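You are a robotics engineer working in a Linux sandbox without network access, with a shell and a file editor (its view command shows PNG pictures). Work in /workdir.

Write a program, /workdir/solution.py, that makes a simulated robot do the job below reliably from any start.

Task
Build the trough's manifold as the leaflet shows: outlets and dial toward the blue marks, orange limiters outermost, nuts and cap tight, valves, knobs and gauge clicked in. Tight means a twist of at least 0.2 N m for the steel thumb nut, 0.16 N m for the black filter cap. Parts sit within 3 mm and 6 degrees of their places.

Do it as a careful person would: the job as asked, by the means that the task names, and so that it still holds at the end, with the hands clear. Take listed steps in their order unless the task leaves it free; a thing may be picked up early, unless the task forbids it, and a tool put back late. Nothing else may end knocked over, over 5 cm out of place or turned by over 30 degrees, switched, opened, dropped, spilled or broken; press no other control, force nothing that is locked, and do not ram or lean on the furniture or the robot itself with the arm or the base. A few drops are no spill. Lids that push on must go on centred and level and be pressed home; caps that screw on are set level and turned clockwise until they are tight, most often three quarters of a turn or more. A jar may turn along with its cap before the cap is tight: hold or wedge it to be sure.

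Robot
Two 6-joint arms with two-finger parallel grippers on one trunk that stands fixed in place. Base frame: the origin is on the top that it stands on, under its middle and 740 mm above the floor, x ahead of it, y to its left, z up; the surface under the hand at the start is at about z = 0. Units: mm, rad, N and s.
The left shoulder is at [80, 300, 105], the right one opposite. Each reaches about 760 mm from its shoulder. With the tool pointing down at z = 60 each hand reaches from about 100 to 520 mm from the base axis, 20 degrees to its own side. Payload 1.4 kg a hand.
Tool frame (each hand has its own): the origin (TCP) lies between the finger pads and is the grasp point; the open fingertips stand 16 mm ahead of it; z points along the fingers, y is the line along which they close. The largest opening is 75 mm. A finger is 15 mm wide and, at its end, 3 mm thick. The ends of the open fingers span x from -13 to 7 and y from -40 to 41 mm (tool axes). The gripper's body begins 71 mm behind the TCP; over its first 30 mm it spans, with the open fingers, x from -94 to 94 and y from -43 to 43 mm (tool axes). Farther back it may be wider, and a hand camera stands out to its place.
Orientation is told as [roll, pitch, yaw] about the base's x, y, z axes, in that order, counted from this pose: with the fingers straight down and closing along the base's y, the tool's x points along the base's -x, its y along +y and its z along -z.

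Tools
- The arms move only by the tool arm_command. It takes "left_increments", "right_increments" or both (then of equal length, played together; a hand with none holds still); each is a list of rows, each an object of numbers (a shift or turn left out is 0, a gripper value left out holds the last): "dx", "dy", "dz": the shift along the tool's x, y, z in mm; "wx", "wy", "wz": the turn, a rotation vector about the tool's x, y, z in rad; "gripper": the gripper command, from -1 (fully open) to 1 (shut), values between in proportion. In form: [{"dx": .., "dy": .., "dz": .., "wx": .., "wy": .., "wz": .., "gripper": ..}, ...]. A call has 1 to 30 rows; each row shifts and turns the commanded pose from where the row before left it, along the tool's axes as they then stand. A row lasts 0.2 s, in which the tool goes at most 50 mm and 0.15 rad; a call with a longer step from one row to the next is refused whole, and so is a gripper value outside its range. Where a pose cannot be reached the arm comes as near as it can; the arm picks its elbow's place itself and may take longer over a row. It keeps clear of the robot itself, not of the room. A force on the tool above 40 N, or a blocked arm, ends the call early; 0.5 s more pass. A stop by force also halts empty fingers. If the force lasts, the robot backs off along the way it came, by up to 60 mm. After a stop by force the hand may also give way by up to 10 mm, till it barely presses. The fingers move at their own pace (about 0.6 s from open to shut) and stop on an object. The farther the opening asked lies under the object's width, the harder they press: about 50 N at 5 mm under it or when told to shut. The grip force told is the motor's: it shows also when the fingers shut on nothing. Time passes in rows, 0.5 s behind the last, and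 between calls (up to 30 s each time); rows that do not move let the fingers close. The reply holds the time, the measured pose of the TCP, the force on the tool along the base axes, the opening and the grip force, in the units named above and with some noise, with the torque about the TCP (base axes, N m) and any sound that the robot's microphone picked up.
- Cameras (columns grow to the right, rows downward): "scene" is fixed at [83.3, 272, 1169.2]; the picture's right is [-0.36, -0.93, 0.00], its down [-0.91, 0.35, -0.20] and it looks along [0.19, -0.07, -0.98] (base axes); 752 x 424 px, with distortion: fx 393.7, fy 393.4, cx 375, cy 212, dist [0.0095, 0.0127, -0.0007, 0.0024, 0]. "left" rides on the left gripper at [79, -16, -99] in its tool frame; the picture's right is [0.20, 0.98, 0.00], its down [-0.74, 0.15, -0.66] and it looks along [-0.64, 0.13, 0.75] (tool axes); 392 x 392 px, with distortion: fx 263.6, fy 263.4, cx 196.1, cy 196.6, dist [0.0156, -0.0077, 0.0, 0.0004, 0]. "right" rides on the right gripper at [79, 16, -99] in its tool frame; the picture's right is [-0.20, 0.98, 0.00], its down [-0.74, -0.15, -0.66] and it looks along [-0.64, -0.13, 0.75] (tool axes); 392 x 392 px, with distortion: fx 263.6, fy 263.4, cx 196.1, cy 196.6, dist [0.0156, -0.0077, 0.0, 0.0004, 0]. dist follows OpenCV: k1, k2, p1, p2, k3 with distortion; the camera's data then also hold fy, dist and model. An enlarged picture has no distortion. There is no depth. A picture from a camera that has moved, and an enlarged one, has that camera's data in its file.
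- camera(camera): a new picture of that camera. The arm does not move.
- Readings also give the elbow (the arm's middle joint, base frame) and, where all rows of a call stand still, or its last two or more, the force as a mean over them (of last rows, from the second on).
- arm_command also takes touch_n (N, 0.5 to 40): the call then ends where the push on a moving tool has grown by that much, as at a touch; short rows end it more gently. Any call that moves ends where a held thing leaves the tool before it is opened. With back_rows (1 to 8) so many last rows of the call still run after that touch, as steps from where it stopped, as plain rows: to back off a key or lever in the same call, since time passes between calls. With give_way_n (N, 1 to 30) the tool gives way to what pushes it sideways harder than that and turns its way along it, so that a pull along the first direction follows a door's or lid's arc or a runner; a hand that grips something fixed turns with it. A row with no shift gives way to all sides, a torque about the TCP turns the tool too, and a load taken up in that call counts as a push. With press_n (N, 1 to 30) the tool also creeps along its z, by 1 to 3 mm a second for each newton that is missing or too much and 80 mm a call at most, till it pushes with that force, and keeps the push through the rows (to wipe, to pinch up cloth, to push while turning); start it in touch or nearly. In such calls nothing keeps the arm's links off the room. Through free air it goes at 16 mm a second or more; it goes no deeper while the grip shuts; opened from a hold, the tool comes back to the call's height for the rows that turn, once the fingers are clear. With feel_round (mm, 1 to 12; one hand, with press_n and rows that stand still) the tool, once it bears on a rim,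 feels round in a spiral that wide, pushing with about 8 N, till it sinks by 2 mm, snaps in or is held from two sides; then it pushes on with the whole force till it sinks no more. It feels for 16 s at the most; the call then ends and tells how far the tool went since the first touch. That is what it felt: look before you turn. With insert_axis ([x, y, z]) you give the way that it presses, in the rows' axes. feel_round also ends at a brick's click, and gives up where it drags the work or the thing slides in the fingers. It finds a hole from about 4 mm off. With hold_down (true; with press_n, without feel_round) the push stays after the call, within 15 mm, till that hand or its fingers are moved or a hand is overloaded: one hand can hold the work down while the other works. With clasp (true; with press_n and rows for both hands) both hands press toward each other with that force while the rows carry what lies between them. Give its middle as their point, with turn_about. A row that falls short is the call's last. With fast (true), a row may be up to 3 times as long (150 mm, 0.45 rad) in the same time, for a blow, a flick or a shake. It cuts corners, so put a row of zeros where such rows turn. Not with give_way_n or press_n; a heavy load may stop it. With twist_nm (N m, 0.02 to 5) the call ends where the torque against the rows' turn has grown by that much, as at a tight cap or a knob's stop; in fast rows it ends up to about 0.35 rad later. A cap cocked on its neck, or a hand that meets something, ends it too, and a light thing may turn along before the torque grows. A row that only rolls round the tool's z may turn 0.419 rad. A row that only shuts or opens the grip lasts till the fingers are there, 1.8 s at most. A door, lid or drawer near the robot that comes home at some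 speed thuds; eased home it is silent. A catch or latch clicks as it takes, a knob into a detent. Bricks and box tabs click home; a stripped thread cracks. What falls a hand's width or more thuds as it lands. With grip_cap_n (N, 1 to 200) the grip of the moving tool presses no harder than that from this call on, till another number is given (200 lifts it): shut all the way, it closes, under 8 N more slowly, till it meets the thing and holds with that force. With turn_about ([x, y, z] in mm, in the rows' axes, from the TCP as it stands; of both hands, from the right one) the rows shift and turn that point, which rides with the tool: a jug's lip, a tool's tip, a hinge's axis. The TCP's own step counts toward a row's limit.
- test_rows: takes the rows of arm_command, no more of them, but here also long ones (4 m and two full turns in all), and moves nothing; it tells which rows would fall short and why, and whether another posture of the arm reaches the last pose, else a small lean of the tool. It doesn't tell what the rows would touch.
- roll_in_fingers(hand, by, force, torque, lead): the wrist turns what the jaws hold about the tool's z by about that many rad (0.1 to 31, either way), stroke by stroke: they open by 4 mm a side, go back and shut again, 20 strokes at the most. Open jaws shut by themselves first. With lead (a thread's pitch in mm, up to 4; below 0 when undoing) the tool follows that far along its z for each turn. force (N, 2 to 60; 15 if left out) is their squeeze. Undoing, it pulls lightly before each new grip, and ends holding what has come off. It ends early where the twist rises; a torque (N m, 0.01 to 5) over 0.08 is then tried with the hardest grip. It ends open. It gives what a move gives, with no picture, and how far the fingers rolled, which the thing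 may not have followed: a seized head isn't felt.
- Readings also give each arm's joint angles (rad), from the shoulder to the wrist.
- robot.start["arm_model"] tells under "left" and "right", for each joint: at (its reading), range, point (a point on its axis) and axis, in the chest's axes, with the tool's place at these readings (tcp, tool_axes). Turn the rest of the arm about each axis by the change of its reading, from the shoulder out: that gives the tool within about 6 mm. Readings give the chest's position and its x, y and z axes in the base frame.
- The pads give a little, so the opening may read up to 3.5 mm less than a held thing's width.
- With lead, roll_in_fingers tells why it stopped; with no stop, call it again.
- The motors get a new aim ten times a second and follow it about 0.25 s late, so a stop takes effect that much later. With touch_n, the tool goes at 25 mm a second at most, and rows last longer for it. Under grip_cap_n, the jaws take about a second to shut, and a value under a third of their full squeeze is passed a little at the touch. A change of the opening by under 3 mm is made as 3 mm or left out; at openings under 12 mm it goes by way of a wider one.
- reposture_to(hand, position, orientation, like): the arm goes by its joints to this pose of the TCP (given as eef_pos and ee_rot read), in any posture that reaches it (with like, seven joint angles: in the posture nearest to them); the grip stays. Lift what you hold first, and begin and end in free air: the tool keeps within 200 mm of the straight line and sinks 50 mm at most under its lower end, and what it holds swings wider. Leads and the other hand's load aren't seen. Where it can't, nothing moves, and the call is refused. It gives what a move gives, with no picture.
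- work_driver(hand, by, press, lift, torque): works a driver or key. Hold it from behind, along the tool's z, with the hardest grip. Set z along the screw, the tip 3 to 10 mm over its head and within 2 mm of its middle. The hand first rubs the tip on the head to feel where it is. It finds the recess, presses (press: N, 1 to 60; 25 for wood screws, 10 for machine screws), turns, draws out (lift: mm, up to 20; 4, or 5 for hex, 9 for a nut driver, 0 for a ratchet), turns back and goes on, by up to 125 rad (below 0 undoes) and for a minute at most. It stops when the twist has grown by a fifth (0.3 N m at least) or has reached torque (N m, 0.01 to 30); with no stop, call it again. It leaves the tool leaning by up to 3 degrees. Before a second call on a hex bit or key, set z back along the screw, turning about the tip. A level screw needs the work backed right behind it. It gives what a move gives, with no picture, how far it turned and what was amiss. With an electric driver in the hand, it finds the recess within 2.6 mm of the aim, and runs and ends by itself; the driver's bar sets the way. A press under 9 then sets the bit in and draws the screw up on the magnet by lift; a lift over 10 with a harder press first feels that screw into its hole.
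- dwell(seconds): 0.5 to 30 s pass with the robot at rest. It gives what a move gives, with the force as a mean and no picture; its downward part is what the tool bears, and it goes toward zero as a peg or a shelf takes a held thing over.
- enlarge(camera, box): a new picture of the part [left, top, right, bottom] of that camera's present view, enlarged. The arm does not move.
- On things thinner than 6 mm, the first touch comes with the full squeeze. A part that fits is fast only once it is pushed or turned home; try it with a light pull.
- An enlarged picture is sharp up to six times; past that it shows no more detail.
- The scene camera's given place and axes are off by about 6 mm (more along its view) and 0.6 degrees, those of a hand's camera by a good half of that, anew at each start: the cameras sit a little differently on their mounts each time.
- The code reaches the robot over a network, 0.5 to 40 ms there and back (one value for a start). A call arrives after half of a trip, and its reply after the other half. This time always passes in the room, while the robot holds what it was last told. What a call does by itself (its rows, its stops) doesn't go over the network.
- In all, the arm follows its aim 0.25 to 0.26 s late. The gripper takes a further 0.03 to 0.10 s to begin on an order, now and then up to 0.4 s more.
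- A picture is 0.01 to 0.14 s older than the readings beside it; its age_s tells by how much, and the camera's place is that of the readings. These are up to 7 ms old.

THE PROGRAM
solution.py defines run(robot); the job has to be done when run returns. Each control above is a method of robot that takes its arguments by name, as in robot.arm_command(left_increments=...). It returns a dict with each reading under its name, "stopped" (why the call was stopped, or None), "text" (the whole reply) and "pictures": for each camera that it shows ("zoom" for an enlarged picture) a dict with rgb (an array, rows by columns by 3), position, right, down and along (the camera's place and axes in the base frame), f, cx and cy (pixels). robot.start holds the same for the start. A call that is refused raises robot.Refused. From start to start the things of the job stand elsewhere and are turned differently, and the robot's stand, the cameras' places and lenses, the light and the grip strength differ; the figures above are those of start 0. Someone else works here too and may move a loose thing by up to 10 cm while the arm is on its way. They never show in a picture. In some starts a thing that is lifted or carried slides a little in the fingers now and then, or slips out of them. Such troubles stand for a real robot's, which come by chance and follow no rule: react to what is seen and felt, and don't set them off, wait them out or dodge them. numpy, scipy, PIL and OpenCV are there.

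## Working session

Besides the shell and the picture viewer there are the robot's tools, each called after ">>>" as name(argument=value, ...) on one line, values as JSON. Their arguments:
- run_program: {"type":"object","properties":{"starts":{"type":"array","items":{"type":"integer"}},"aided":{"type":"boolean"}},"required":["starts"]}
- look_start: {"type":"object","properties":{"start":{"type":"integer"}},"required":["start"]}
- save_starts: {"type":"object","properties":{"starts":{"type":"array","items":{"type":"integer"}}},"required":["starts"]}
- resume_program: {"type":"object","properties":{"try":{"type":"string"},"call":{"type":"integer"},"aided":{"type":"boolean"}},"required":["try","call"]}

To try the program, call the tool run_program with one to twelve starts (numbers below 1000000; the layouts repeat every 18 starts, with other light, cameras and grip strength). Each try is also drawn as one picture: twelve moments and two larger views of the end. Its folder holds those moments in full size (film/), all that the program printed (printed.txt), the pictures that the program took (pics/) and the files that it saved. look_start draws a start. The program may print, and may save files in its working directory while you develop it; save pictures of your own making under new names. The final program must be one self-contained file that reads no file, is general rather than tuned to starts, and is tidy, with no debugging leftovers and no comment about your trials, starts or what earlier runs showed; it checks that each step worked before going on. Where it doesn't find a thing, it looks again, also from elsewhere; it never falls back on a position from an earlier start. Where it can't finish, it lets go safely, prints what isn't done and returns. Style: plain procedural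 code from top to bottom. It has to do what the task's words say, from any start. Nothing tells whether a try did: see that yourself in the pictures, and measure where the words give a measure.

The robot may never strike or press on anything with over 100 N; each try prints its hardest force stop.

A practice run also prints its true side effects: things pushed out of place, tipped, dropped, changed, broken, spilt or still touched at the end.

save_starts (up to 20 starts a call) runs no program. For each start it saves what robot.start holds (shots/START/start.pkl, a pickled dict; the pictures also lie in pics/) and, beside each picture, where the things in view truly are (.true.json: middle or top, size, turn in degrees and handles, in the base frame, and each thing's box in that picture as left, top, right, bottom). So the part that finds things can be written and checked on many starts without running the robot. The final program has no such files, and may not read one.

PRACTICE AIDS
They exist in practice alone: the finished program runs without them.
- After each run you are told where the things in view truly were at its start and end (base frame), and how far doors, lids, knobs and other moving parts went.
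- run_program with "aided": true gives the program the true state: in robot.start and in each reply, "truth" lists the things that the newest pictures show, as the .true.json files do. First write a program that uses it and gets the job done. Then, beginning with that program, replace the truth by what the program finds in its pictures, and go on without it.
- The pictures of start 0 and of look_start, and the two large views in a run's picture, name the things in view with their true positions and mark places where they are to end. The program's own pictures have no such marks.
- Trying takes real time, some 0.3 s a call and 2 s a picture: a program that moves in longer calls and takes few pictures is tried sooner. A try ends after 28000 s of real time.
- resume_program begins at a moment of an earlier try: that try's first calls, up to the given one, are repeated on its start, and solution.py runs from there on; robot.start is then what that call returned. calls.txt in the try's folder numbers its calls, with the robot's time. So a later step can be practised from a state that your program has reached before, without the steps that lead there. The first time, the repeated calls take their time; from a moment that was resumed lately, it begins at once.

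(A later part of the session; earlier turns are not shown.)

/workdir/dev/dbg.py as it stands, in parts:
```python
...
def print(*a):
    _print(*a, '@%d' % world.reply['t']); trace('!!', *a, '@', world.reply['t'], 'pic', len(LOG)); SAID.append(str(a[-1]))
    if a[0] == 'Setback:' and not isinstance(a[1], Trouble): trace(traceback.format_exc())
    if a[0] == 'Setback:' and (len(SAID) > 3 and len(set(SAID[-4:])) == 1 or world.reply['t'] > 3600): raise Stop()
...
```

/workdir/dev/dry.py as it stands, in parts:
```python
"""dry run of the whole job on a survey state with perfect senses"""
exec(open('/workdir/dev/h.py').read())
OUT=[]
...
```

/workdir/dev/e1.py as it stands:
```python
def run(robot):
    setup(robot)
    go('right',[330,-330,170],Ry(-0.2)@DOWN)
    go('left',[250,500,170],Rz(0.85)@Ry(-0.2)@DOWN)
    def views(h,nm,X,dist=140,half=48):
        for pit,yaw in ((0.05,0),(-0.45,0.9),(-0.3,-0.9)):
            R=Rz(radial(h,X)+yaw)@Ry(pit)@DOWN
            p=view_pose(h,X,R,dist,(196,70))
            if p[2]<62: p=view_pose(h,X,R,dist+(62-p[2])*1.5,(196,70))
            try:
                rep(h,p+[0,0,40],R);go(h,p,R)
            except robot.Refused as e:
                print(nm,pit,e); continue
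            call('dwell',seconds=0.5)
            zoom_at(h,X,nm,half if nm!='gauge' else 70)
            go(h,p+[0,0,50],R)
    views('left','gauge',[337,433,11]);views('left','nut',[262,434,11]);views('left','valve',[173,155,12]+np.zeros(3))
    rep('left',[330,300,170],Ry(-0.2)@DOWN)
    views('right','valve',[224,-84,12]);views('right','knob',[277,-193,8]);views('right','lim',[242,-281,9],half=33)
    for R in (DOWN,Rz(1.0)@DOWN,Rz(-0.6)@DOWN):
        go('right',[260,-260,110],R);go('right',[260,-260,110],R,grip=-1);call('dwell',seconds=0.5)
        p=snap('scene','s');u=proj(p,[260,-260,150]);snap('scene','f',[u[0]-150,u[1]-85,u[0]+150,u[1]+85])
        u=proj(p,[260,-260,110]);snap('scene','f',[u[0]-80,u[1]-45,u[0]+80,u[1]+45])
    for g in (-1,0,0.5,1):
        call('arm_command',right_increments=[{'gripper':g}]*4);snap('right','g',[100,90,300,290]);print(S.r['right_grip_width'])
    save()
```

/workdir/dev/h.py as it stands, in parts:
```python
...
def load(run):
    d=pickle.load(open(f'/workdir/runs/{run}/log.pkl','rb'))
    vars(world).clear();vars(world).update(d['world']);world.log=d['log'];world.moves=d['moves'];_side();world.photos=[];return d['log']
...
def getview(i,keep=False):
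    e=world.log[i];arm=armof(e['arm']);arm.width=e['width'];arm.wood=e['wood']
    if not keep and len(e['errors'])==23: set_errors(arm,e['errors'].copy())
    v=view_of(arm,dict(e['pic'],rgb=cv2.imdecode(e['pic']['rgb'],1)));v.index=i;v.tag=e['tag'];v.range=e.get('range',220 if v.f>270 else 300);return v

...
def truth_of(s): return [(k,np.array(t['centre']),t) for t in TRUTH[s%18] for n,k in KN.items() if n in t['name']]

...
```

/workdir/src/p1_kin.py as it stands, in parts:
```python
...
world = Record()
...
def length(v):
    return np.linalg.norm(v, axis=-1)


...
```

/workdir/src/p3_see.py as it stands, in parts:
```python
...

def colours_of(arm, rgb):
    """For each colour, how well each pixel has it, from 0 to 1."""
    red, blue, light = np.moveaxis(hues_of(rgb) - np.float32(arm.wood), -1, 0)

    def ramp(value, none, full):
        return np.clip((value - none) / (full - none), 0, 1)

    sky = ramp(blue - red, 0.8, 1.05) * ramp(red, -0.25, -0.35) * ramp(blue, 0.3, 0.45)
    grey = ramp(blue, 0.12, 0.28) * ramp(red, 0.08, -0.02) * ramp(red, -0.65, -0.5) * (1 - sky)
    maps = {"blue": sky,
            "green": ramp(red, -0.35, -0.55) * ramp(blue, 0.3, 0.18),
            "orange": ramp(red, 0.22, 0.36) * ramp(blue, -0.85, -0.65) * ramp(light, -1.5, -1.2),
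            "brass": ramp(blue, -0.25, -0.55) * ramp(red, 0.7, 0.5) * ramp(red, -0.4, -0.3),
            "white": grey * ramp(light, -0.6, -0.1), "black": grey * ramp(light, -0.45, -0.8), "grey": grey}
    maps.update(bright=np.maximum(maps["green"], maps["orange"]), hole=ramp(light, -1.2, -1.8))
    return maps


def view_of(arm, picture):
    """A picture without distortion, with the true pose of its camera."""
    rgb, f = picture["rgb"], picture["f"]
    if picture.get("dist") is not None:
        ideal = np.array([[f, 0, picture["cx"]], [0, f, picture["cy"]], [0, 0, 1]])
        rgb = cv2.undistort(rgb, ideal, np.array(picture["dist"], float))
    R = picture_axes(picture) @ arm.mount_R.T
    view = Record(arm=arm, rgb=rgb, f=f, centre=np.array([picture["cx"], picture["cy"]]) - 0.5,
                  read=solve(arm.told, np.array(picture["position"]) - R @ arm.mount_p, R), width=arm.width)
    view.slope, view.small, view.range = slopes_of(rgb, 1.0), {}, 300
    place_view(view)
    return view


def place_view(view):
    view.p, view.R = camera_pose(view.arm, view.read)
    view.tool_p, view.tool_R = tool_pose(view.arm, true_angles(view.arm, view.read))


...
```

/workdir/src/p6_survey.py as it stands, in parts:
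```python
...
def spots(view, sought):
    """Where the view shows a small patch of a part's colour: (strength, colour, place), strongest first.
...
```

```bash
cd /workdir; for f in runs/03[3-9]_*/trace.txt; do sed 's/#[0-9]*//g' $f | grep -A4 '^  found' | grep -E '^  found|^  see|^!!' | cut -c1-150 | sed "s|^|$(basename $(dirname $f)) |"; done | awk '/found/{printf "\n%s", $0; next}{ $1=""; printf " |%s", $0}' | cut -c1-230
```

```text
033_start19   found valve [144.   48.8  12.2] 90 [(90, 10), (90, 9)] | see valve [0.8 0. 1.4] 0.69 0.98 103
033_start19   found knob [258.7 -59.7   0. ] 0 [(0, 17), (0, 17), (0, 17), (0, 17), (0, 17), (0, 17), (0, 17), (0, 16)] | see knob [ 0.9 -0.5 -0.3] 0.9 0.88 192
033_start23   found nut [349.7 745.9   7.4] 77 [(0, 7), (77, 7), (77, 9)] | see nut [-1.4 -1.5 -1.6] 0.76 0.25 113 | !! Setback: the nut is not where it had been @ 405.9 pic 217
033_start23   found nut [351.1 742.7   7.3] 77 [(77, 7), (77, 9)] | see nut [-3.4 2.2 -1.3] 0.78 0.31 114
033_start23   found limiter [140.7  16.3   0. ] 0 [(0, 9), (0, 10)] | see limiter [-1.6 1. -1.8] 0.95 0.87 147
033_start23   found limiter [339.4 137.1  12. ] 0 [(0, 6)] | !! Setback: no limiter can be taken to its place @ 1426.7 pic 312 | !! Setback: no limiter can be taken to its place @ 1429.7 pic 312 | !! Setback: no limiter can be tak
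033_start24   found nut [258.4 435.    7.8] 77 [(77, 7), (77, 7)] | see nut [-1.1 2.7 1.8] 0.72 0.8 101
033_start24   found limiter [211.7 -56.    0. ] 0 [(0, 9)] | see limiter [-1.7 -3.6 -0.1] 0.91 0.71 139
033_start24   found valve [183.7 -21.9  12. ] 90 [(90, 10), (0, 8), (90, 10)] | see valve [-2.3 -3.4 1. ] 0.78 0.9 112
033_start24   found valve [220.2 -26.2  12.1] 90 [(90, 9), (90, 9)] | see valve [-3.1 -3.1 2.2] 0.8 0.73 145
033_start28   found nut [123.8 602.1   7.4] 77 [(77, 6), (77, 6)] | see nut [ 0.1 -3.3 0.4] 0.81 0.68 116
033_start29   found nut [146.   -3.6   7.3] 77 [(77, 9), (77, 8), (0, 8)] | see nut [-1.1 -0.4 -0.5] 0.77 0.88 102
033_start29   found valve [ 158.6 -170.7   12.1] 90 [(90, 11), (77, 6), (90, 10), (90, 9), (0, 9)] | see valve [ 0.7 -1.4 0.7] 0.86 0.3 135
033_start29   found valve [145.5  13.3  12. ] 90 [(90, 10), (90, 9)] | see valve [-3.7 2.5 0.4] 0.79 0.87 147
033_start30   found nut [ 52.2 513.6   7.4] 77 [(90, 12), (90, 4), (90, 4), (77, 8)] | see nut [-0.6 0.2 0.5] 0.73 0.86 98
033_start32   found valve [181.8 584.7  12. ] 90 [(90, 9), (90, 10), (90, 10), (90, 10), (90, 11), (90, 11), (90, 11), (90, 11), (90, 10)] | see valve [-0.8 -4.1 1.7] 0.8 0.9 131
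033_start32   found valve [181.5 587.7  11.8] 90 [(90, 7), (90, 12), (90, 12), (90, 12), (90, 12), (90, 12), (0, 9)] | see valve [-2.3 -1.1 2.2] 0.76 0.93 116
033_start32   found gauge [418.3 574.8  22.9] 90 [(90, 9)] | see gauge [-9.3 -5.2 -0.5] 0.28 0.2 53 | !! Setback: the gauge is not where it had been @ 2879.8 pic 1037
033_start32   found gauge [377.3 592.2  22.9] 90 [(90, 6), (90, 5)] | see gauge [ -2.1 -12.3 -1.8] 0.29 0.39 54 | !! Setback: the gauge is not where it had been @ 2957.7 pic 1083 | !! Setback: no gauge can be taken to its place @ 
033_start34   found nut [416.4 147.8  33. ] 180 [(180, 8), (180, 9)] | see nut [-0.6 2.3 0.1] 0.74 0.33 121
033_start43   found nut [377.5 132.6   7.5] 77 [(77, 9), (0, 11), (77, 9)] | see nut [ 0.6 -1.5 -1. ] 0.79 0.42 127
033_start43   found gauge [138.7 -31.4  11.6] 90 [(90, 16), (90, 17), (90, 7)] | see gauge [-0.8 -0.6 -0.3] 0.78 0.47 94
033_start56   found nut [343.4 428.3  12. ] 0 [(0, 9)] | see nut [-1.4 0.3 4.3] 0.8 0.69 131
033_start56   found nut [150.   54.9   7.4] 77 [(77, 9), (77, 11)] | see nut [ 1.9 1.8 -0.1] 0.77 0.48 109
033_start56   found valve [461.2 -65.6  11.9] 90 [(90, 9), (90, 9), (90, 9), (90, 10), (90, 9), (90, 9)] | see valve [-0. 0.4 -0.1] 0.86 0.61 163
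036_start36   found valve [191.1   2.1  12. ] 90 [(90, 10), (90, 10), (90, 10), (90, 8), (90, 5), (90, 5), (90, 5), (90, 5), (90, 6)] | see valve [-0.4 2.5 0.1] 0.84 0.74 154
036_start39   found nut [315.1 492.    7.3] 77 [(77, 9), (77, 9), (0, 10)] | see nut [-0.4 -2.5 -1.1] 0.73 0.13 107 | !! Setback: the nut is not where it had been @ 476.3 pic 236
036_start39   found nut [316.7 490.8   7.3] 77 [(77, 9), (77, 9)] | see nut [-2.4 -1.4 -1.1] 0.72 0.16 107 | !! Setback: the nut is not where it had been @ 523.8 pic 252
036_start39   found nut [312.4 492.7   7.2] 77 [(77, 9), (77, 8)] | see nut [ 1.8 -3.2 -1.1] 0.72 0.15 107 | !! Setback: the nut is not where it had been @ 563.6 pic 262 | !! NOT DONE 17 nut @ 563.6 pic 262
036_start40   found nut [184.2 584.6   7.4] 77 [(77, 8), (77, 9)] | see nut [-1. -0.9 1.4] 0.74 0.49 102
036_start40   found nut [217.9 581.3   8.4] 77 [(0, 9), (77, 7), (77, 7)] | see nut [-1. 0.8 0. ] 0.74 0.57 102
036_start40   found cap [ 26. 535.   0.] 0 [(90, 13), (0, 11), (0, 14)] | see cap [0.7 0.1 1.1] 0.9 0.84 151
036_start40   found limiter [136.2  -2.2   0. ] 0 [(0, 9), (0, 8)] | see limiter [3. 1.8 0.4] 0.94 0.89 139
036_start40   found limiter [137.9  -1.8   0. ] 0 [(0, 10), (0, 10)] | see limiter [1.7 0.7 0.6] 0.93 0.81 141
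036_start40   found valve [182.4 585.1  11.8] 90 [(90, 10), (90, 11)] | see valve [ 0.4 -2.5 2.3] 0.79 0.89 122
036_start44   found nut [277.5 423.    7.2] 77 [(77, 8), (0, 6), (77, 8), (77, 9)] | see nut [-0.2 0.2 0.5] 0.77 0.46 105
036_start44   found nut [155.7 600.2   7.3] 77 [(77, 9), (77, 9)] | see nut [-0. -1.8 1.3] 0.77 0.19 117 | !! Setback: the nut is not where it had been @ 819.7 pic 256
036_start44   found nut [155.4 599.5   7.3] 77 [(77, 10), (77, 9)] | see nut [ 2.1 -2.2 1.5] 0.78 0.79 104
036_start44   found limiter [138.9  -3.7   0. ] 0 [(0, 10), (0, 10), (0, 10), (0, 10), (0, 12)] | see limiter [-1.4 0.5 -1.2] 0.94 0.87 144
036_start46   found nut [156.3 602.    7.4] 77 [(0, 7), (77, 7), (77, 8)] | see nut [-1.6 1.6 0.2] 0.73 0.53 103
036_start46   found nut [142.3 622.1   7.3] 77 [(77, 9), (77, 8)] | see nut [ 0.3 -0.4 0.6] 0.75 0.23 118 | !! Setback: the nut is not where it had been @ 664.6 pic 228
036_start46   found nut [141.  621.4   7.2] 77 [(77, 9), (77, 11)] | see nut [1.6 0.6 0.2] 0.76 0.36 123
036_start46   found limiter [195.9 579.8   0. ] 0 [(0, 10), (0, 10), (0, 11), (0, 11), (0, 11), (0, 11)] | see limiter [ 1.8 1.1 -0.4] 0.94 0.74 143
036_start46   found valve [137.7 -18.6  11.9] 90 [(90, 9), (90, 11)] | see valve [-2.3 -0.1 1.8] 0.84 0.75 155
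036_start48   found nut [330.7 576.    7.2] 77 [(77, 9), (77, 8)] | see nut [ 4.5 -1.7 -0.3] 0.76 0.28 124 | !! Setback: the nut is not where it had been @ 312.6 pic 207
036_start48   found nut [333.4 576.5   7.2] 77 [(77, 9), (77, 8)] | see nut [ 0.6 -0.7 0.6] 0.76 0.89 97
036_start48   found valve [  14.2 -143.8   12. ] 90 [(90, 11), (90, 12), (90, 11), (90, 12)] | see valve [ 0.9 -1. 0.7] 0.78 0.93 132
036_start48   found valve [275.2 -94.1  12. ] 90 [(90, 10), (90, 11), (90, 10), (90, 10), (90, 10), (90, 10), (90, 5)] | see valve [0.3 2. 2. ] 0.87 0.66 168
036_start49   found nut [ 310.9 -162.     7.4] 77 [(77, 7), (77, 6)] | see nut [-0.6 -1.3 0.6] 0.76 0.75 85
036_start49   found nut [ 313.6 -153.     7.5] 77 [(77, 8), (77, 9)] | see nut [-0.1 -0.4 -3.2] 0.71 0.26 115 | !! Setback: the nut is not where it had been @ 604.2 pic 317
036_start49   found nut [ 313.  -154.8    7.4] 77 [(77, 8), (77, 7)] | see nut [ 0.1 1.5 -3. ] 0.74 0.16 112 | !! Setback: the nut is not where it had been @ 645.2 pic 328
036_start49   found nut [ 310.4 -152.1    7.6] 77 [(77, 7), (77, 6)] | see nut [ 3.8 -0.8 -3.3] 0.73 0.38 118
036_start49   found nut [ 328.  -126.6    7.3] 77 [(77, 7), (77, 6)] | see nut [ 0.3 0. -0.4] 0.73 0.1 115 | !! Setback: the nut is not where it had been @ 1025.3 pic 370
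036_start49   found nut [ 328.6 -127.5    7.3] 77 [(77, 7), (77, 8)] | see nut [-0.6 0.9 -0.3] 0.75 0.26 106 | !! Setback: the nut is not where it had been @ 1065.8 pic 387 | !! NOT DONE 16 nut @ 1065.8 pic 387
036_start50   found limiter [202.5 581.3   0. ] 0 [(0, 11), (0, 11), (0, 11), (0, 11)] | see limiter [-1.1 -0.3 -0.9] 0.91 0.83 139
036_start50   found valve [ 474.5 -151.3   11.8] 90 [(90, 8), (90, 6), (90, 5), (90, 5), (90, 4)] | see valve [-2.8 2.2 -3.2] 0.74 0.66 115
036_start50   found valve [196.7 600.1  12. ] 90 [(90, 10), (90, 12)] | see valve [-0.9 -1.5 0.1] 0.85 0.87 160
036_start50   found valve [ 471.7 -150.7   12. ] 90 [(90, 11)] | see valve [0. 0. 0.] 0.0 0.5 0 | !! Setback: the valve is not where it had been @ 1811.8 pic 461 | !! Setback: no valve can be taken to its place @ 2255.3 pic 675
036_start50   found valve [ 471.7 -149.3   12.1] 90 [(90, 9)] | see valve [0. 0. 0.] 0.0 0.5 0 | !! Setback: the valve is not where it had been @ 2363.8 pic 705
036_start50   found valve [ 474.2 -153.2   11.9] 90 [(90, 5), (90, 8), (90, 8)] | see valve [0. 0. 0.] 0.0 0.5 0 | !! Setback: the valve is not where it had been @ 2494.1 pic 763
036_start50   found valve [ 474.  -152.    11.7] 90 [(90, 9), (90, 5), (90, 5), (90, 5)] | see valve [0. 0. 0.] 0.0 0.5 0 | !! Setback: the valve is not where it had been @ 2626.2 pic 818
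036_start50   found valve [ 474.1 -151.1   12.1] 90 [(90, 9)] | see valve [0. 0. 0.] 0.0 0.5 0 | !! Setback: the valve is not where it had been @ 2664.4 pic 830 | !! NOT DONE 6 valve @ 2664.4 pic 830
036_start52   found nut [179.2 157.2   7.2] 77 [(90, 4), (77, 8), (77, 8)] | see nut [-1. 3.4 0.4] 0.72 0.26 116 | !! Setback: the nut is not where it had been @ 493.9 pic 271
036_start52   found nut [178.3 157.2   7.3] 77 [(77, 9), (77, 8)] | see nut [-0. 3.2 0.7] 0.77 0.77 108
036_start52   found nut [209.   33.8   7.3] 77 [(77, 5), (77, 8)] | see nut [1.4 2.3 0.5] 0.76 0.24 116 | !! Setback: the nut is not where it had been @ 907.9 pic 313
036_start52   found nut [208.1  33.7   7.3] 77 [(77, 7), (77, 10)] | see nut [2.3 2.2 0.9] 0.72 0.69 95
036_start52   found valve [ 206.7 -573.8   12. ] 90 [(90, 10), (90, 9)] | see valve [-0.2 -1.6 2.2] 0.73 0.97 116
036_start52   found valve [ 224.2 -579.3   12.1] 90 [(90, 12), (90, 11)] | see valve [0. 2. 2.7] 0.89 0.74 166
036_start52   found knob [ 629.6 -478.9    0. ] 0 [(0, 16), (0, 16), (0, 17), (0, 17), (0, 13)] | see knob [-0.8 -3.3 0.6] 0.91 0.76 159
036_start52   found gauge [184.7  45.7  11.6] 90 [(90, 14), (180, 7), (90, 16)] | see gauge [-0.2 0.1 -0.6] 0.8 1.0 146
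036_start74   found nut [127.6  35.7   7.5] 77 [(77, 9), (77, 7)] | see nut [ 0. -2.7 -0.7] 0.72 0.27 118 | !! Setback: the nut is not where it had been @ 479.0 pic 228
036_start74   found nut [128.1  34.    7.4] 77 [(77, 8), (77, 6)] | see nut [-0.7 0. -0.8] 0.78 0.31 107
036_start74   found nut [408.  441.3  33. ] 180 [(180, 9), (180, 9)] | see nut [ 2.5 -3.2 -2.2] 0.88 0.67 128
036_start74   found nut [122.2 662.8   7.3] 77 [(77, 8), (77, 8)] | see nut [-0.2 -2.8 -0.9] 0.74 0.46 120
036_start74   found nut [405.9 439.2  33. ] 180 [(180, 13), (0, 11), (180, 9)] | see nut [ 0.3 0.7 -1.9] 0.87 0.9 125
036_start74   found nut [461.4 266.6   7.4] 77 [(77, 9), (77, 7)] | see nut [-1.8 -0.2 -1.2] 0.75 0.46 123
036_start74   found limiter [187.8 101.2   0. ] 0 [(0, 10), (0, 11)] | see limiter [ 2.4 -0.4 -0.3] 0.94 0.92 146
036_start74   found valve [301.  543.9  12. ] 90 [(90, 11), (90, 12)] | see valve [ 1.1 -0.1 -0.3] 0.84 0.73 148
037_start26   found nut [156.3 600.7   7.3] 77 [(77, 9), (77, 9)] | see nut [-0.8 2.5 2.1] 0.71 0.52 100
037_start26   found cap [434.  559.3   0. ] 0 [(90, 11), (90, 11), (90, 11), (0, 12)] | see cap [-0.7 -1.5 1.3] 0.86 0.92 141
037_start26   found limiter [ 319.6 -121.6    0. ] 0 [(0, 9), (0, 11), (0, 11)] | see limiter [-0.4 -0.8 -1.2] 0.94 0.87 139
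037_start27   found nut [175.  597.2   7.4] 77 [(180, 8), (77, 7), (77, 9)] | see nut [ 1. -2.2 0.5] 0.74 0.15 106
037_start27   found nut [174.2 591.4   7.3] 77 [(77, 7), (0, 10), (77, 7)] | see nut [ 0.7 -3.3 0.4] 0.71 0.26 116
037_start27   found valve [141.7 608.9  12.2] 90 [(90, 11), (90, 9), (90, 10)] | see valve [-1.4 -3.2 3.4] 0.71 1.0 109
037_start27   found valve [165.7 -12.7  12. ] 90 [(90, 10), (90, 10)] | see valve [-3.9 -0.6 2. ] 0.75 0.92 114
037_start27   found gauge [459.1 286.5  11.7] 90 [(90, 15), (90, 14), (90, 15), (90, 15), (90, 15), (90, 15), (90, 15), (90, 16), (90, 15)] | see gauge [-1.8 0. -1.3] 0.74 0.5 89
037_start31   found nut [ 308.9 -148.5    7. ] 77 [(77, 8), (77, 10)] | see nut [-0. 1.4 -1.3] 0.74 0.36 121
037_start31   found nut [ 326.5 -124.     7.4] 77 [(77, 8), (90, 9), (77, 7)] | see nut [0.7 1.1 0.8] 0.76 0.15 119
037_start31   found limiter [136.7  -2.5   0. ] 0 [(0, 10), (0, 9)] | see limiter [ 0.3 1.2 -0.8] 0.94 0.9 145
037_start31   found valve [155.9  13.5  11.7] 90 [(90, 8), (90, 10)] | see valve [1.4 1. 1.4] 0.81 0.67 152
037_start31   found knob [139.6   0.3   0. ] 0 [(0, 18), (0, 18), (0, 15)] | see knob [0.1 0.2 0. ] 0.97 0.91 207
037_start33   found nut [ 73.4 476.4   7.3] 77 [(77, 8), (77, 8)] | see nut [ 1.4 -0.1 1.1] 0.72 0.81 87
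037_start33   found nut [211.8  34.9   7.2] 77 [(90, 10), (77, 6), (90, 10)] | see nut [-1.7 0.8 -0.7] 0.8 0.22 114
037_start33   found limiter [578.4 -52.2   8.1] 90 [(90, 8)] | see limiter [-0.7 1.5 -2.2] 0.95 0.38 149
037_start33   found limiter [202.9  16.    0. ] 0 [(0, 7), (0, 9)] | see limiter [ 0.4 -0.9 -0.6] 0.91 0.76 141
037_start42   found nut [319.3 516.8   7.4] 77 [(77, 9), (77, 9)] | see nut [-1.9 0.5 1.6] 0.73 0.19 112
037_start42   found valve [184.4 -25.1  12.2] 90 [(90, 10), (90, 12)] | see valve [ 3.9 -1.5 0.3] 0.81 0.88 126
037_start42   found valve [221.1 -25.3  11.9] 90 [(90, 11), (0, 10), (0, 11), (90, 10)] | see valve [ 1.1 -1.3 2.1] 0.76 0.88 113
037_start47   found nut [217.3  15.    7.5] 77 [(77, 8), (77, 8)] | see nut [-1.8 -2.4 0.7] 0.67 0.24 102
037_start47   found valve [195.   45.4  11.8] 90 [(90, 10), (90, 11), (0, 11)] | see valve [ 1.1 -3.8 1.2] 0.84 0.83 159
037_start59   found limiter [136.3  16.8   0. ] 0 [(0, 10), (0, 10)] | see limiter [ 1.5 0.5 -0.7] 0.94 0.88 143
037_start59   found limiter [137.5  -1.8   0. ] 0 [(0, 11), (0, 11), (0, 11), (0, 11), (0, 11)] | see limiter [-0.3 0.3 -0.7] 0.94 0.9 142
037_start59   found valve [181.4  14.5  11.7] 90 [(90, 9), (90, 10)] | see valve [-0.1 1.5 2.2] 0.69 0.98 101
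037_start61   found nut [337.  438.2   7.3] 77 [(77, 8), (0, 6), (77, 8)] | see nut [ 1.5 -3.7 0.2] 0.71 0.9 99
037_start61   found valve [ 205.3 -524.2   11.7] 90 [(90, 11), (90, 10)] | see valve [-0.2 3.7 2.2] 0.74 0.87 124
037_start61   found gauge [138.1 -32.9  11.8] 90 [(90, 14), (90, 14)] | see gauge [ 0.2 0.8 -0.7] 0.79 0.38 97
037_start68   found limiter [206.  581.5   0. ] 0 [(0, 9), (0, 10), (0, 9), (0, 9)] | see limiter [-1. 0.1 0.4] 0.89 0.85 135
037_start68   found valve [183.9 584.7  12.2] 90 [(90, 10), (90, 10), (90, 10), (90, 11), (90, 11), (90, 11), (90, 11)] | see valve [-1.3 0.5 2.7] 0.76 0.91 121
037_start68   found valve [224.1  35.   11.7] 90 [(90, 9), (90, 11), (90, 11), (90, 4), (90, 4)] | see valve [-0.4 1.7 2.4] 0.65 0.9 97
037_start68   found gauge [197.7 609.8  11.8] 90 [(90, 10), (90, 12), (90, 12)] | see gauge [ 0.6 -1.2 0.3] 0.72 0.82 88
037_start71   found nut [140.9 -19.1   7.3] 77 [(0, 4), (0, 8), (77, 6), (0, 8), (77, 7)] | see nut [-2.8 -1.6 1.1] 0.67 0.24 96
037_start71   found nut [141.5 -22.3   7.2] 77 [(0, 8), (77, 8), (77, 7)] | see nut [-2.2 -0.9 1.3] 0.69 0.2 97
037_start71   found nut [141.4 -22.5   7.3] 77 [(77, 7), (77, 7)] | see nut [-2.1 -2.3 1.3] 0.68 0.23 97
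037_start71   found nut [ 355.9 -334.1    7.6] 77 [(77, 6)] | see nut [-0.6 -1. -1.2] 0.81 0.67 130
037_start71   found nut [ 241.6 -556.9    7.4] 77 [(77, 8), (77, 8)] | see nut [-0.1 3.2 -0.3] 0.72 0.15 108
037_start71   found limiter [ 546.7 -385.7    0. ] 0 [(0, 10), (0, 11), (0, 11), (0, 9)] | see limiter [ 0.1 0.3 -1.9] 0.96 0.87 156
037_start71   found limiter [ 559.1 -269.2    0. ] 0 [(0, 9), (0, 11), (0, 11), (0, 11)] | see limiter [ 0.4 1.4 -1.7] 0.95 0.79 154
037_start71   found valve [ 122.4 -605.1   11.9] 90 [(90, 11), (90, 11), (90, 10), (90, 10), (90, 10), (90, 10), (90, 10)] | see valve [-1.4 -0.8 1.4] 0.73 0.97 113
037_start71   found valve [ 121.7 -596.2   11.7] 90 [(90, 9), (90, 11), (90, 11), (90, 11), (90, 11)] | see valve [-1.9 1.1 1.7] 0.75 0.96 118
038_start27   found gauge [459.1 286.2  11.8] 90 [(90, 6), (90, 16), (90, 15), (90, 15), (90, 15)] | see gauge [-1.6 -0.5 -1.6] 0.73 0.72 88
038_start27   found gauge [459.9 295.3  11.7] 90 [(90, 15), (90, 15), (90, 15), (90, 16), (90, 14), (90, 14), (90, 15), (90, 15), (90, 15), (90, 12)] | see gauge [-0.1 -0.5 -1.4] 0.82 0.8 100
039_start110   found nut [126.3  31.1   7.4] 77 [(77, 8), (77, 7)] | see nut [-1.6 0.2 0.4] 0.76 0.06 107
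039_start110   found nut [576.2 521.1   7.3] 77 [(77, 7), (77, 7)] | see nut [ 3. -2.1 -0.5] 0.86 0.51 129
039_start110   found nut [130.1  53.8   7.3] 77 [(77, 7), (77, 7)] | see nut [1.6 4.1 1.6] 0.76 0.51 118
039_start110   found limiter [316.4 -80.7   0. ] 0 [(0, 10), (0, 10)] | see limiter [-1.7 1.3 -0.7] 0.94 0.91 145
039_start110   found valve [ 478.3 -115.7   11.8] 90 [(90, 8)] | see valve [ 1. -1. 1.6] 0.76 0.82 123
039_start110   found valve [301.3 -82.3  12.1] 90 [(90, 10), (90, 8), (0, 10)] | see valve [ 1.3 -1.7 1.3] 0.69 0.87 105
039_start111   found nut [183.6  37.1   7.1] 77 [(77, 8), (77, 6)] | see nut [4.6 1.8 2.6] 0.72 0.14 113
039_start111   found valve [163.6  19.7  11.7] 90 [(90, 9), (90, 10)] | see valve [-2.3 1.8 1.4] 0.74 0.89 112
039_start111   found valve [161.9  14.5  12.1] 90 [(90, 9), (90, 11)] | see valve [-2.1 0.6 1. ] 0.76 0.91 120
039_start111   found knob [ 549.7 -239.5    0. ] 0 [(0, 18), (0, 18), (0, 19), (0, 19), (0, 18), (0, 19), (0, 18), (0, 18), (0, 19), (0, 19), (0, 19), (0, 19), (0, | see knob [ 2.4 -0.2 1.3] 0.95 0.93 199
039_start111   found knob [181.2  19.5   0. ] 0 [(0, 14), (0, 16), (0, 16), (0, 15), (0, 16), (0, 16), (0, 15)] | see knob [-0.6 2. -0.8] 0.91 0.88 195
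039_start112   found nut [179.6 581.2   7.3] 77 [(77, 7), (77, 8)] | see nut [-0.6 1.1 1.6] 0.78 0.19 122
039_start112   found nut [217.3 588.9   7.3] 77 [(77, 8), (0, 5), (77, 8)] | see nut [ 0.4 -0.6 2.1] 0.81 0.84 106
039_start112   found cap [349.7 332.4  28.8] 90 [(90, 13), (90, 10), (90, 5)] | see cap [-5.7 2.7 -3. ] 0.35 0.56 52 | !! Setback: the cap is not where it had been @ 1575.7 pic 434
039_start112   found cap [366.8 330.9  31. ] 90 [(90, 5), (90, 6)] | see cap [ 0.7 -5.4 -1.7] 0.26 0.04 37 | !! Setback: the cap is not where it had been @ 1613.2 pic 444
039_start112   found cap [378.1 341.9  31.1] 90 [(90, 6)] | see cap [ 3.9 -7.9 -2.2] 0.37 0.65 52 | !! Setback: the cap is not where it had been @ 1649.9 pic 452
039_start112   found cap [350.2 349.6  30.1] 90 [(90, 6), (90, 5)] | see cap [-7.3 -5. -2.3] 0.41 0.62 60 | !! Setback: the cap is not where it had been @ 1690.9 pic 458
039_start117   found nut [173.8 604.5   7.2] 77 [(77, 9), (77, 9), (77, 8)] | see nut [ 2.3 -3.6 -0.4] 0.77 0.91 97
039_start117   found nut [172.2 591.3   7.3] 77 [(180, 8), (77, 8), (77, 8)] | see nut [ 0.4 -2.8 0.3] 0.74 0.32 121
039_start117   found valve [139.4 600.2  12.1] 90 [(90, 12), (90, 11), (90, 11)] | see valve [ 0.2 -4.5 2.6] 0.77 0.94 125
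039_start117   found valve [164.5 -17.6  11.8] 90 [(90, 11), (90, 11), (90, 11), (90, 11), (90, 11), (0, 10)] | see valve [-1.5 -1.4 2.3] 0.73 0.93 116
039_start118   found nut [144.7 605.8   7.3] 77 [(77, 6), (77, 8)] | see nut [-2.2 0.5 0.3] 0.79 0.73 109
039_start118   found nut [169.2 616.    7.3] 77 [(77, 9), (77, 9)] | see nut [1.6 1. 0.9] 0.77 0.65 118
039_start118   found limiter [197.4 580.8   0. ] 0 [(0, 11), (0, 11), (0, 11), (0, 10)] | see limiter [ 3.2 -1.2 -1. ] 0.94 0.82 144
039_start118   found valve [132.5 -14.   12.2] 90 [(90, 11), (90, 9)] | see valve [-0.6 -1.6 0.7] 0.84 0.78 159
039_start118   found knob [242.5 234.5   0. ] 0 [(0, 17), (0, 17), (0, 17), (0, 17), (0, 18), (0, 17), (0, 18), (0, 13)] | see knob [ 0.9 -0.1 0.1] 0.95 0.95 203
039_start120   found nut [325.5 574.4   7.4] 77 [(77, 8)] | see nut [-0.1 -3.3 0.1] 0.75 0.26 110
039_start120   found valve [270.7 -93.3  12. ] 90 [(90, 10), (90, 9), (90, 12)] | see valve [-0.6 -1. 1. ] 0.86 0.63 160
039_start123   found nut [187.2  13.4   7.4] 77 [(77, 9), (77, 9)] | see nut [-1. 1.8 -0. ] 0.73 0.18 116
039_start124   found nut [211.1  33.4   7.4] 77 [(77, 6), (77, 8)] | see nut [1. 1.3 0.3] 0.74 0.11 115
039_start124   found limiter [ 190.1 -406.7    0. ] 0 [(0, 9)] | see limiter [ 2.3 0.7 -0.3] 0.94 0.83 142
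039_start124   found valve [195.5   2.6  11.9] 90 [(90, 9), (90, 10), (90, 11)] | see valve [-3.7 1.2 0.6] 0.88 0.67 163
039_start124   found valve [ 219.7 -578.    12.1] 90 [(90, 12), (90, 12), (90, 12)] | see valve [-0.8 0.1 1.5] 0.86 0.65 163
039_start124   found gauge [175.9  40.   11.6] 90 [(90, 14), (90, 14), (90, 14), (90, 15), (90, 15), (90, 16), (90, 15)] | see gauge [-2.5 0.8 1.1] 0.84 0.96 147
039_start125   found nut [151.1 -12.9   7.1] 77 [(77, 8), (77, 7)] | see nut [ 3.1 1.4 -0.7] 0.7 0.21 104
039_start125   found cap [263.7 237.3   0. ] 0 [(0, 14), (0, 14)] | see cap [-1.6 -2.1 0.9] 0.9 0.9 154
039_start125   found valve [ 124.1 -607.3   12.2] 90 [(90, 9), (90, 12), (90, 11)] | see valve [-3.2 0.9 1.5] 0.72 0.99 109
039_start125   found valve [ 122.1 -597.7   11.9] 90 [(90, 10), (90, 10)] | see valve [-3.9 0.2 2.1] 0.75 0.96 117
```

```bash
cd /workdir; export OMP_NUM_THREADS=1 OPENBLAS_NUM_THREADS=1; cp -r src /tmp/src_ctx11a; grep -n '"black"' src/*.py | cut -c1-170; cat > /tmp/t.py <<'E'
exec(open('/workdir/dev/h.py').read())
src=open('/workdir/src/p3_see.py').read()
import re
body=src[src.index('def colours_of'):src.index('def view_of')]
versions={}
for name,r in (('old','ramp(light, -0.45, -0.8)'),('new','ramp(light, -0.15, -0.5)')):
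    g=dict(globals()); exec(body.replace('ramp(light, -0.45, -0.8)',r),g); versions[name]=g['colours_of']
runs=sys.argv[1:]
for run in runs:
    s=int(run.split('start')[1]); log=load(run)
    T=truth_of(s); end=min(m['t'] for m in world.moves if m['left_grip_force']>5 and m['left_grip_width']>8 or m['right_grip_force']>5 and m['right_grip_width']>8)
    res={k:[] for k in versions}
    for i,e in enumerate(log):
        if e['pic']['f']>270 or e['t']>end or e['width']>5 or i<6: continue
        v=getview(i,keep=True); place_view(v)
        for name in versions:
            colours_of=versions[name]
            for sc,col,p in spots(v,None):
                if col=='black':
                    d=[(length((c-p)[:2]),k) for k,c,t in T]
                    res[name].append(min(d)[1] if min(d)[0]<25 else 'x%d,%d'%(p[0]//50*50,p[1]//50*50))
    from collections import Counter
    print(run,{k:dict(Counter(v)) for k,v in res.items()},flush=True)
E
python /tmp/t.py 039_start112 039_start110 039_start111 039_start117 037_start71 037_start26 > /tmp/o1 & python /tmp/t.py 039_start118 039_start120 039_start123 039_start124 039_start125 037_start47 > /tmp/o2; wait; cat /tmp/o1 /tmp/o2
```

```text
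src/p3_see.py:124:            "white": grey * ramp(light, -0.6, -0.1), "black": grey * ramp(light, -0.45, -0.8), "grey": grey}
src/p4_parts.py:13:    "cap": shape([lathe("black", [(0, 18.5), (25.7, 18.5), (28, 16.55)])]),
src/p6_survey.py:8:                   "grey": ["valve", "nut", "filter"], "black": ["cap", "gauge"]}
src/p6_survey.py:140:        maps["black"] = maps["grey"]
src/p6_survey.py:146:        inner, outer = {"blue": (14, 27), "grey": (9, 26), "black": (16, 32)}.get(colour, (7, 18))
src/p6_survey.py:154:        if colour == "black":
src/p6_survey.py:264:NEEDED = {("nut", "grey"): 2, ("filter", "grey"): 1, ("cap", "black"): 1, ("limiter", "orange"): 2,
src/p6_survey.py:265:          ("limiter", "green"): 2, ("valve", "grey"): 4, ("knob", "blue"): 4, ("gauge", "black"): 1}
src/p6_survey.py:283:        close = close_up(arm, place, 50 if colour == "black" else 38)
src/p9_job.py:305:    order += [("filter", "grey", FILTER_Y), ("cap", "black", FILTER_Y)]
src/p9_job.py:308:    order += [("gauge", "black", GAUGE_Y)]
039_start112 {'old': {'x350,500': 4, 'x-50,-50': 1}, 'new': {'x350,500': 4, 'cap': 2}}
039_start110 {'old': {'x150,500': 2, 'cap': 1, 'x0,-50': 1}, 'new': {'x150,500': 2, 'cap': 1}}
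039_start111 {'old': {'cap': 3, 'x300,550': 1, 'limiter': 1, 'x450,-300': 1}, 'new': {'x400,-350': 1, 'cap': 3, 'x300,550': 2}}
039_start117 {'old': {'cap': 1, 'x400,350': 3, 'x350,300': 1}, 'new': {'cap': 1, 'x400,350': 5}}
037_start71 {'old': {'x400,350': 8, 'cap': 5}, 'new': {'cap': 5, 'x400,350': 8, 'x-50,-550': 1}}
037_start26 {'old': {'gauge': 3, 'cap': 2}, 'new': {'gauge': 3, 'cap': 2, 'nut': 1}}
039_start118 {'old': {'gauge': 6, 'x300,650': 3}, 'new': {'gauge': 6, 'x300,650': 3, 'x250,850': 1, 'x200,-150': 2}}
039_start120 {'old': {'gauge': 9, 'cap': 2, 'x0,-400': 1, 'x650,-300': 1}, 'new': {'gauge': 9, 'cap': 2, 'x0,-400': 1, 'x650,-300': 1}}
039_start123 {'old': {'x50,550': 1, 'cap': 2}, 'new': {'x50,550': 1, 'cap': 2, 'x-50,-250': 2}}
039_start124 {'old': {'x50,-250': 1, 'cap': 4, 'x50,0': 1}, 'new': {'x50,0': 6, 'cap': 4, 'x700,-550': 1}}
039_start125 {'old': {'x400,350': 7, 'x400,300': 1, 'x650,150': 1, 'cap': 2}, 'new': {'x0,0': 1, 'x400,350': 7, 'cap': 3, 'x400,300': 1, 'x650,150': 1, 'x-50,-550': 1}}
037_start47 {'old': {'x0,-50': 1, 'cap': 5, 'gauge': 5}, 'new': {'cap': 7, 'nut': 3, 'gauge': 5, 'x-50,-650': 1}}
```

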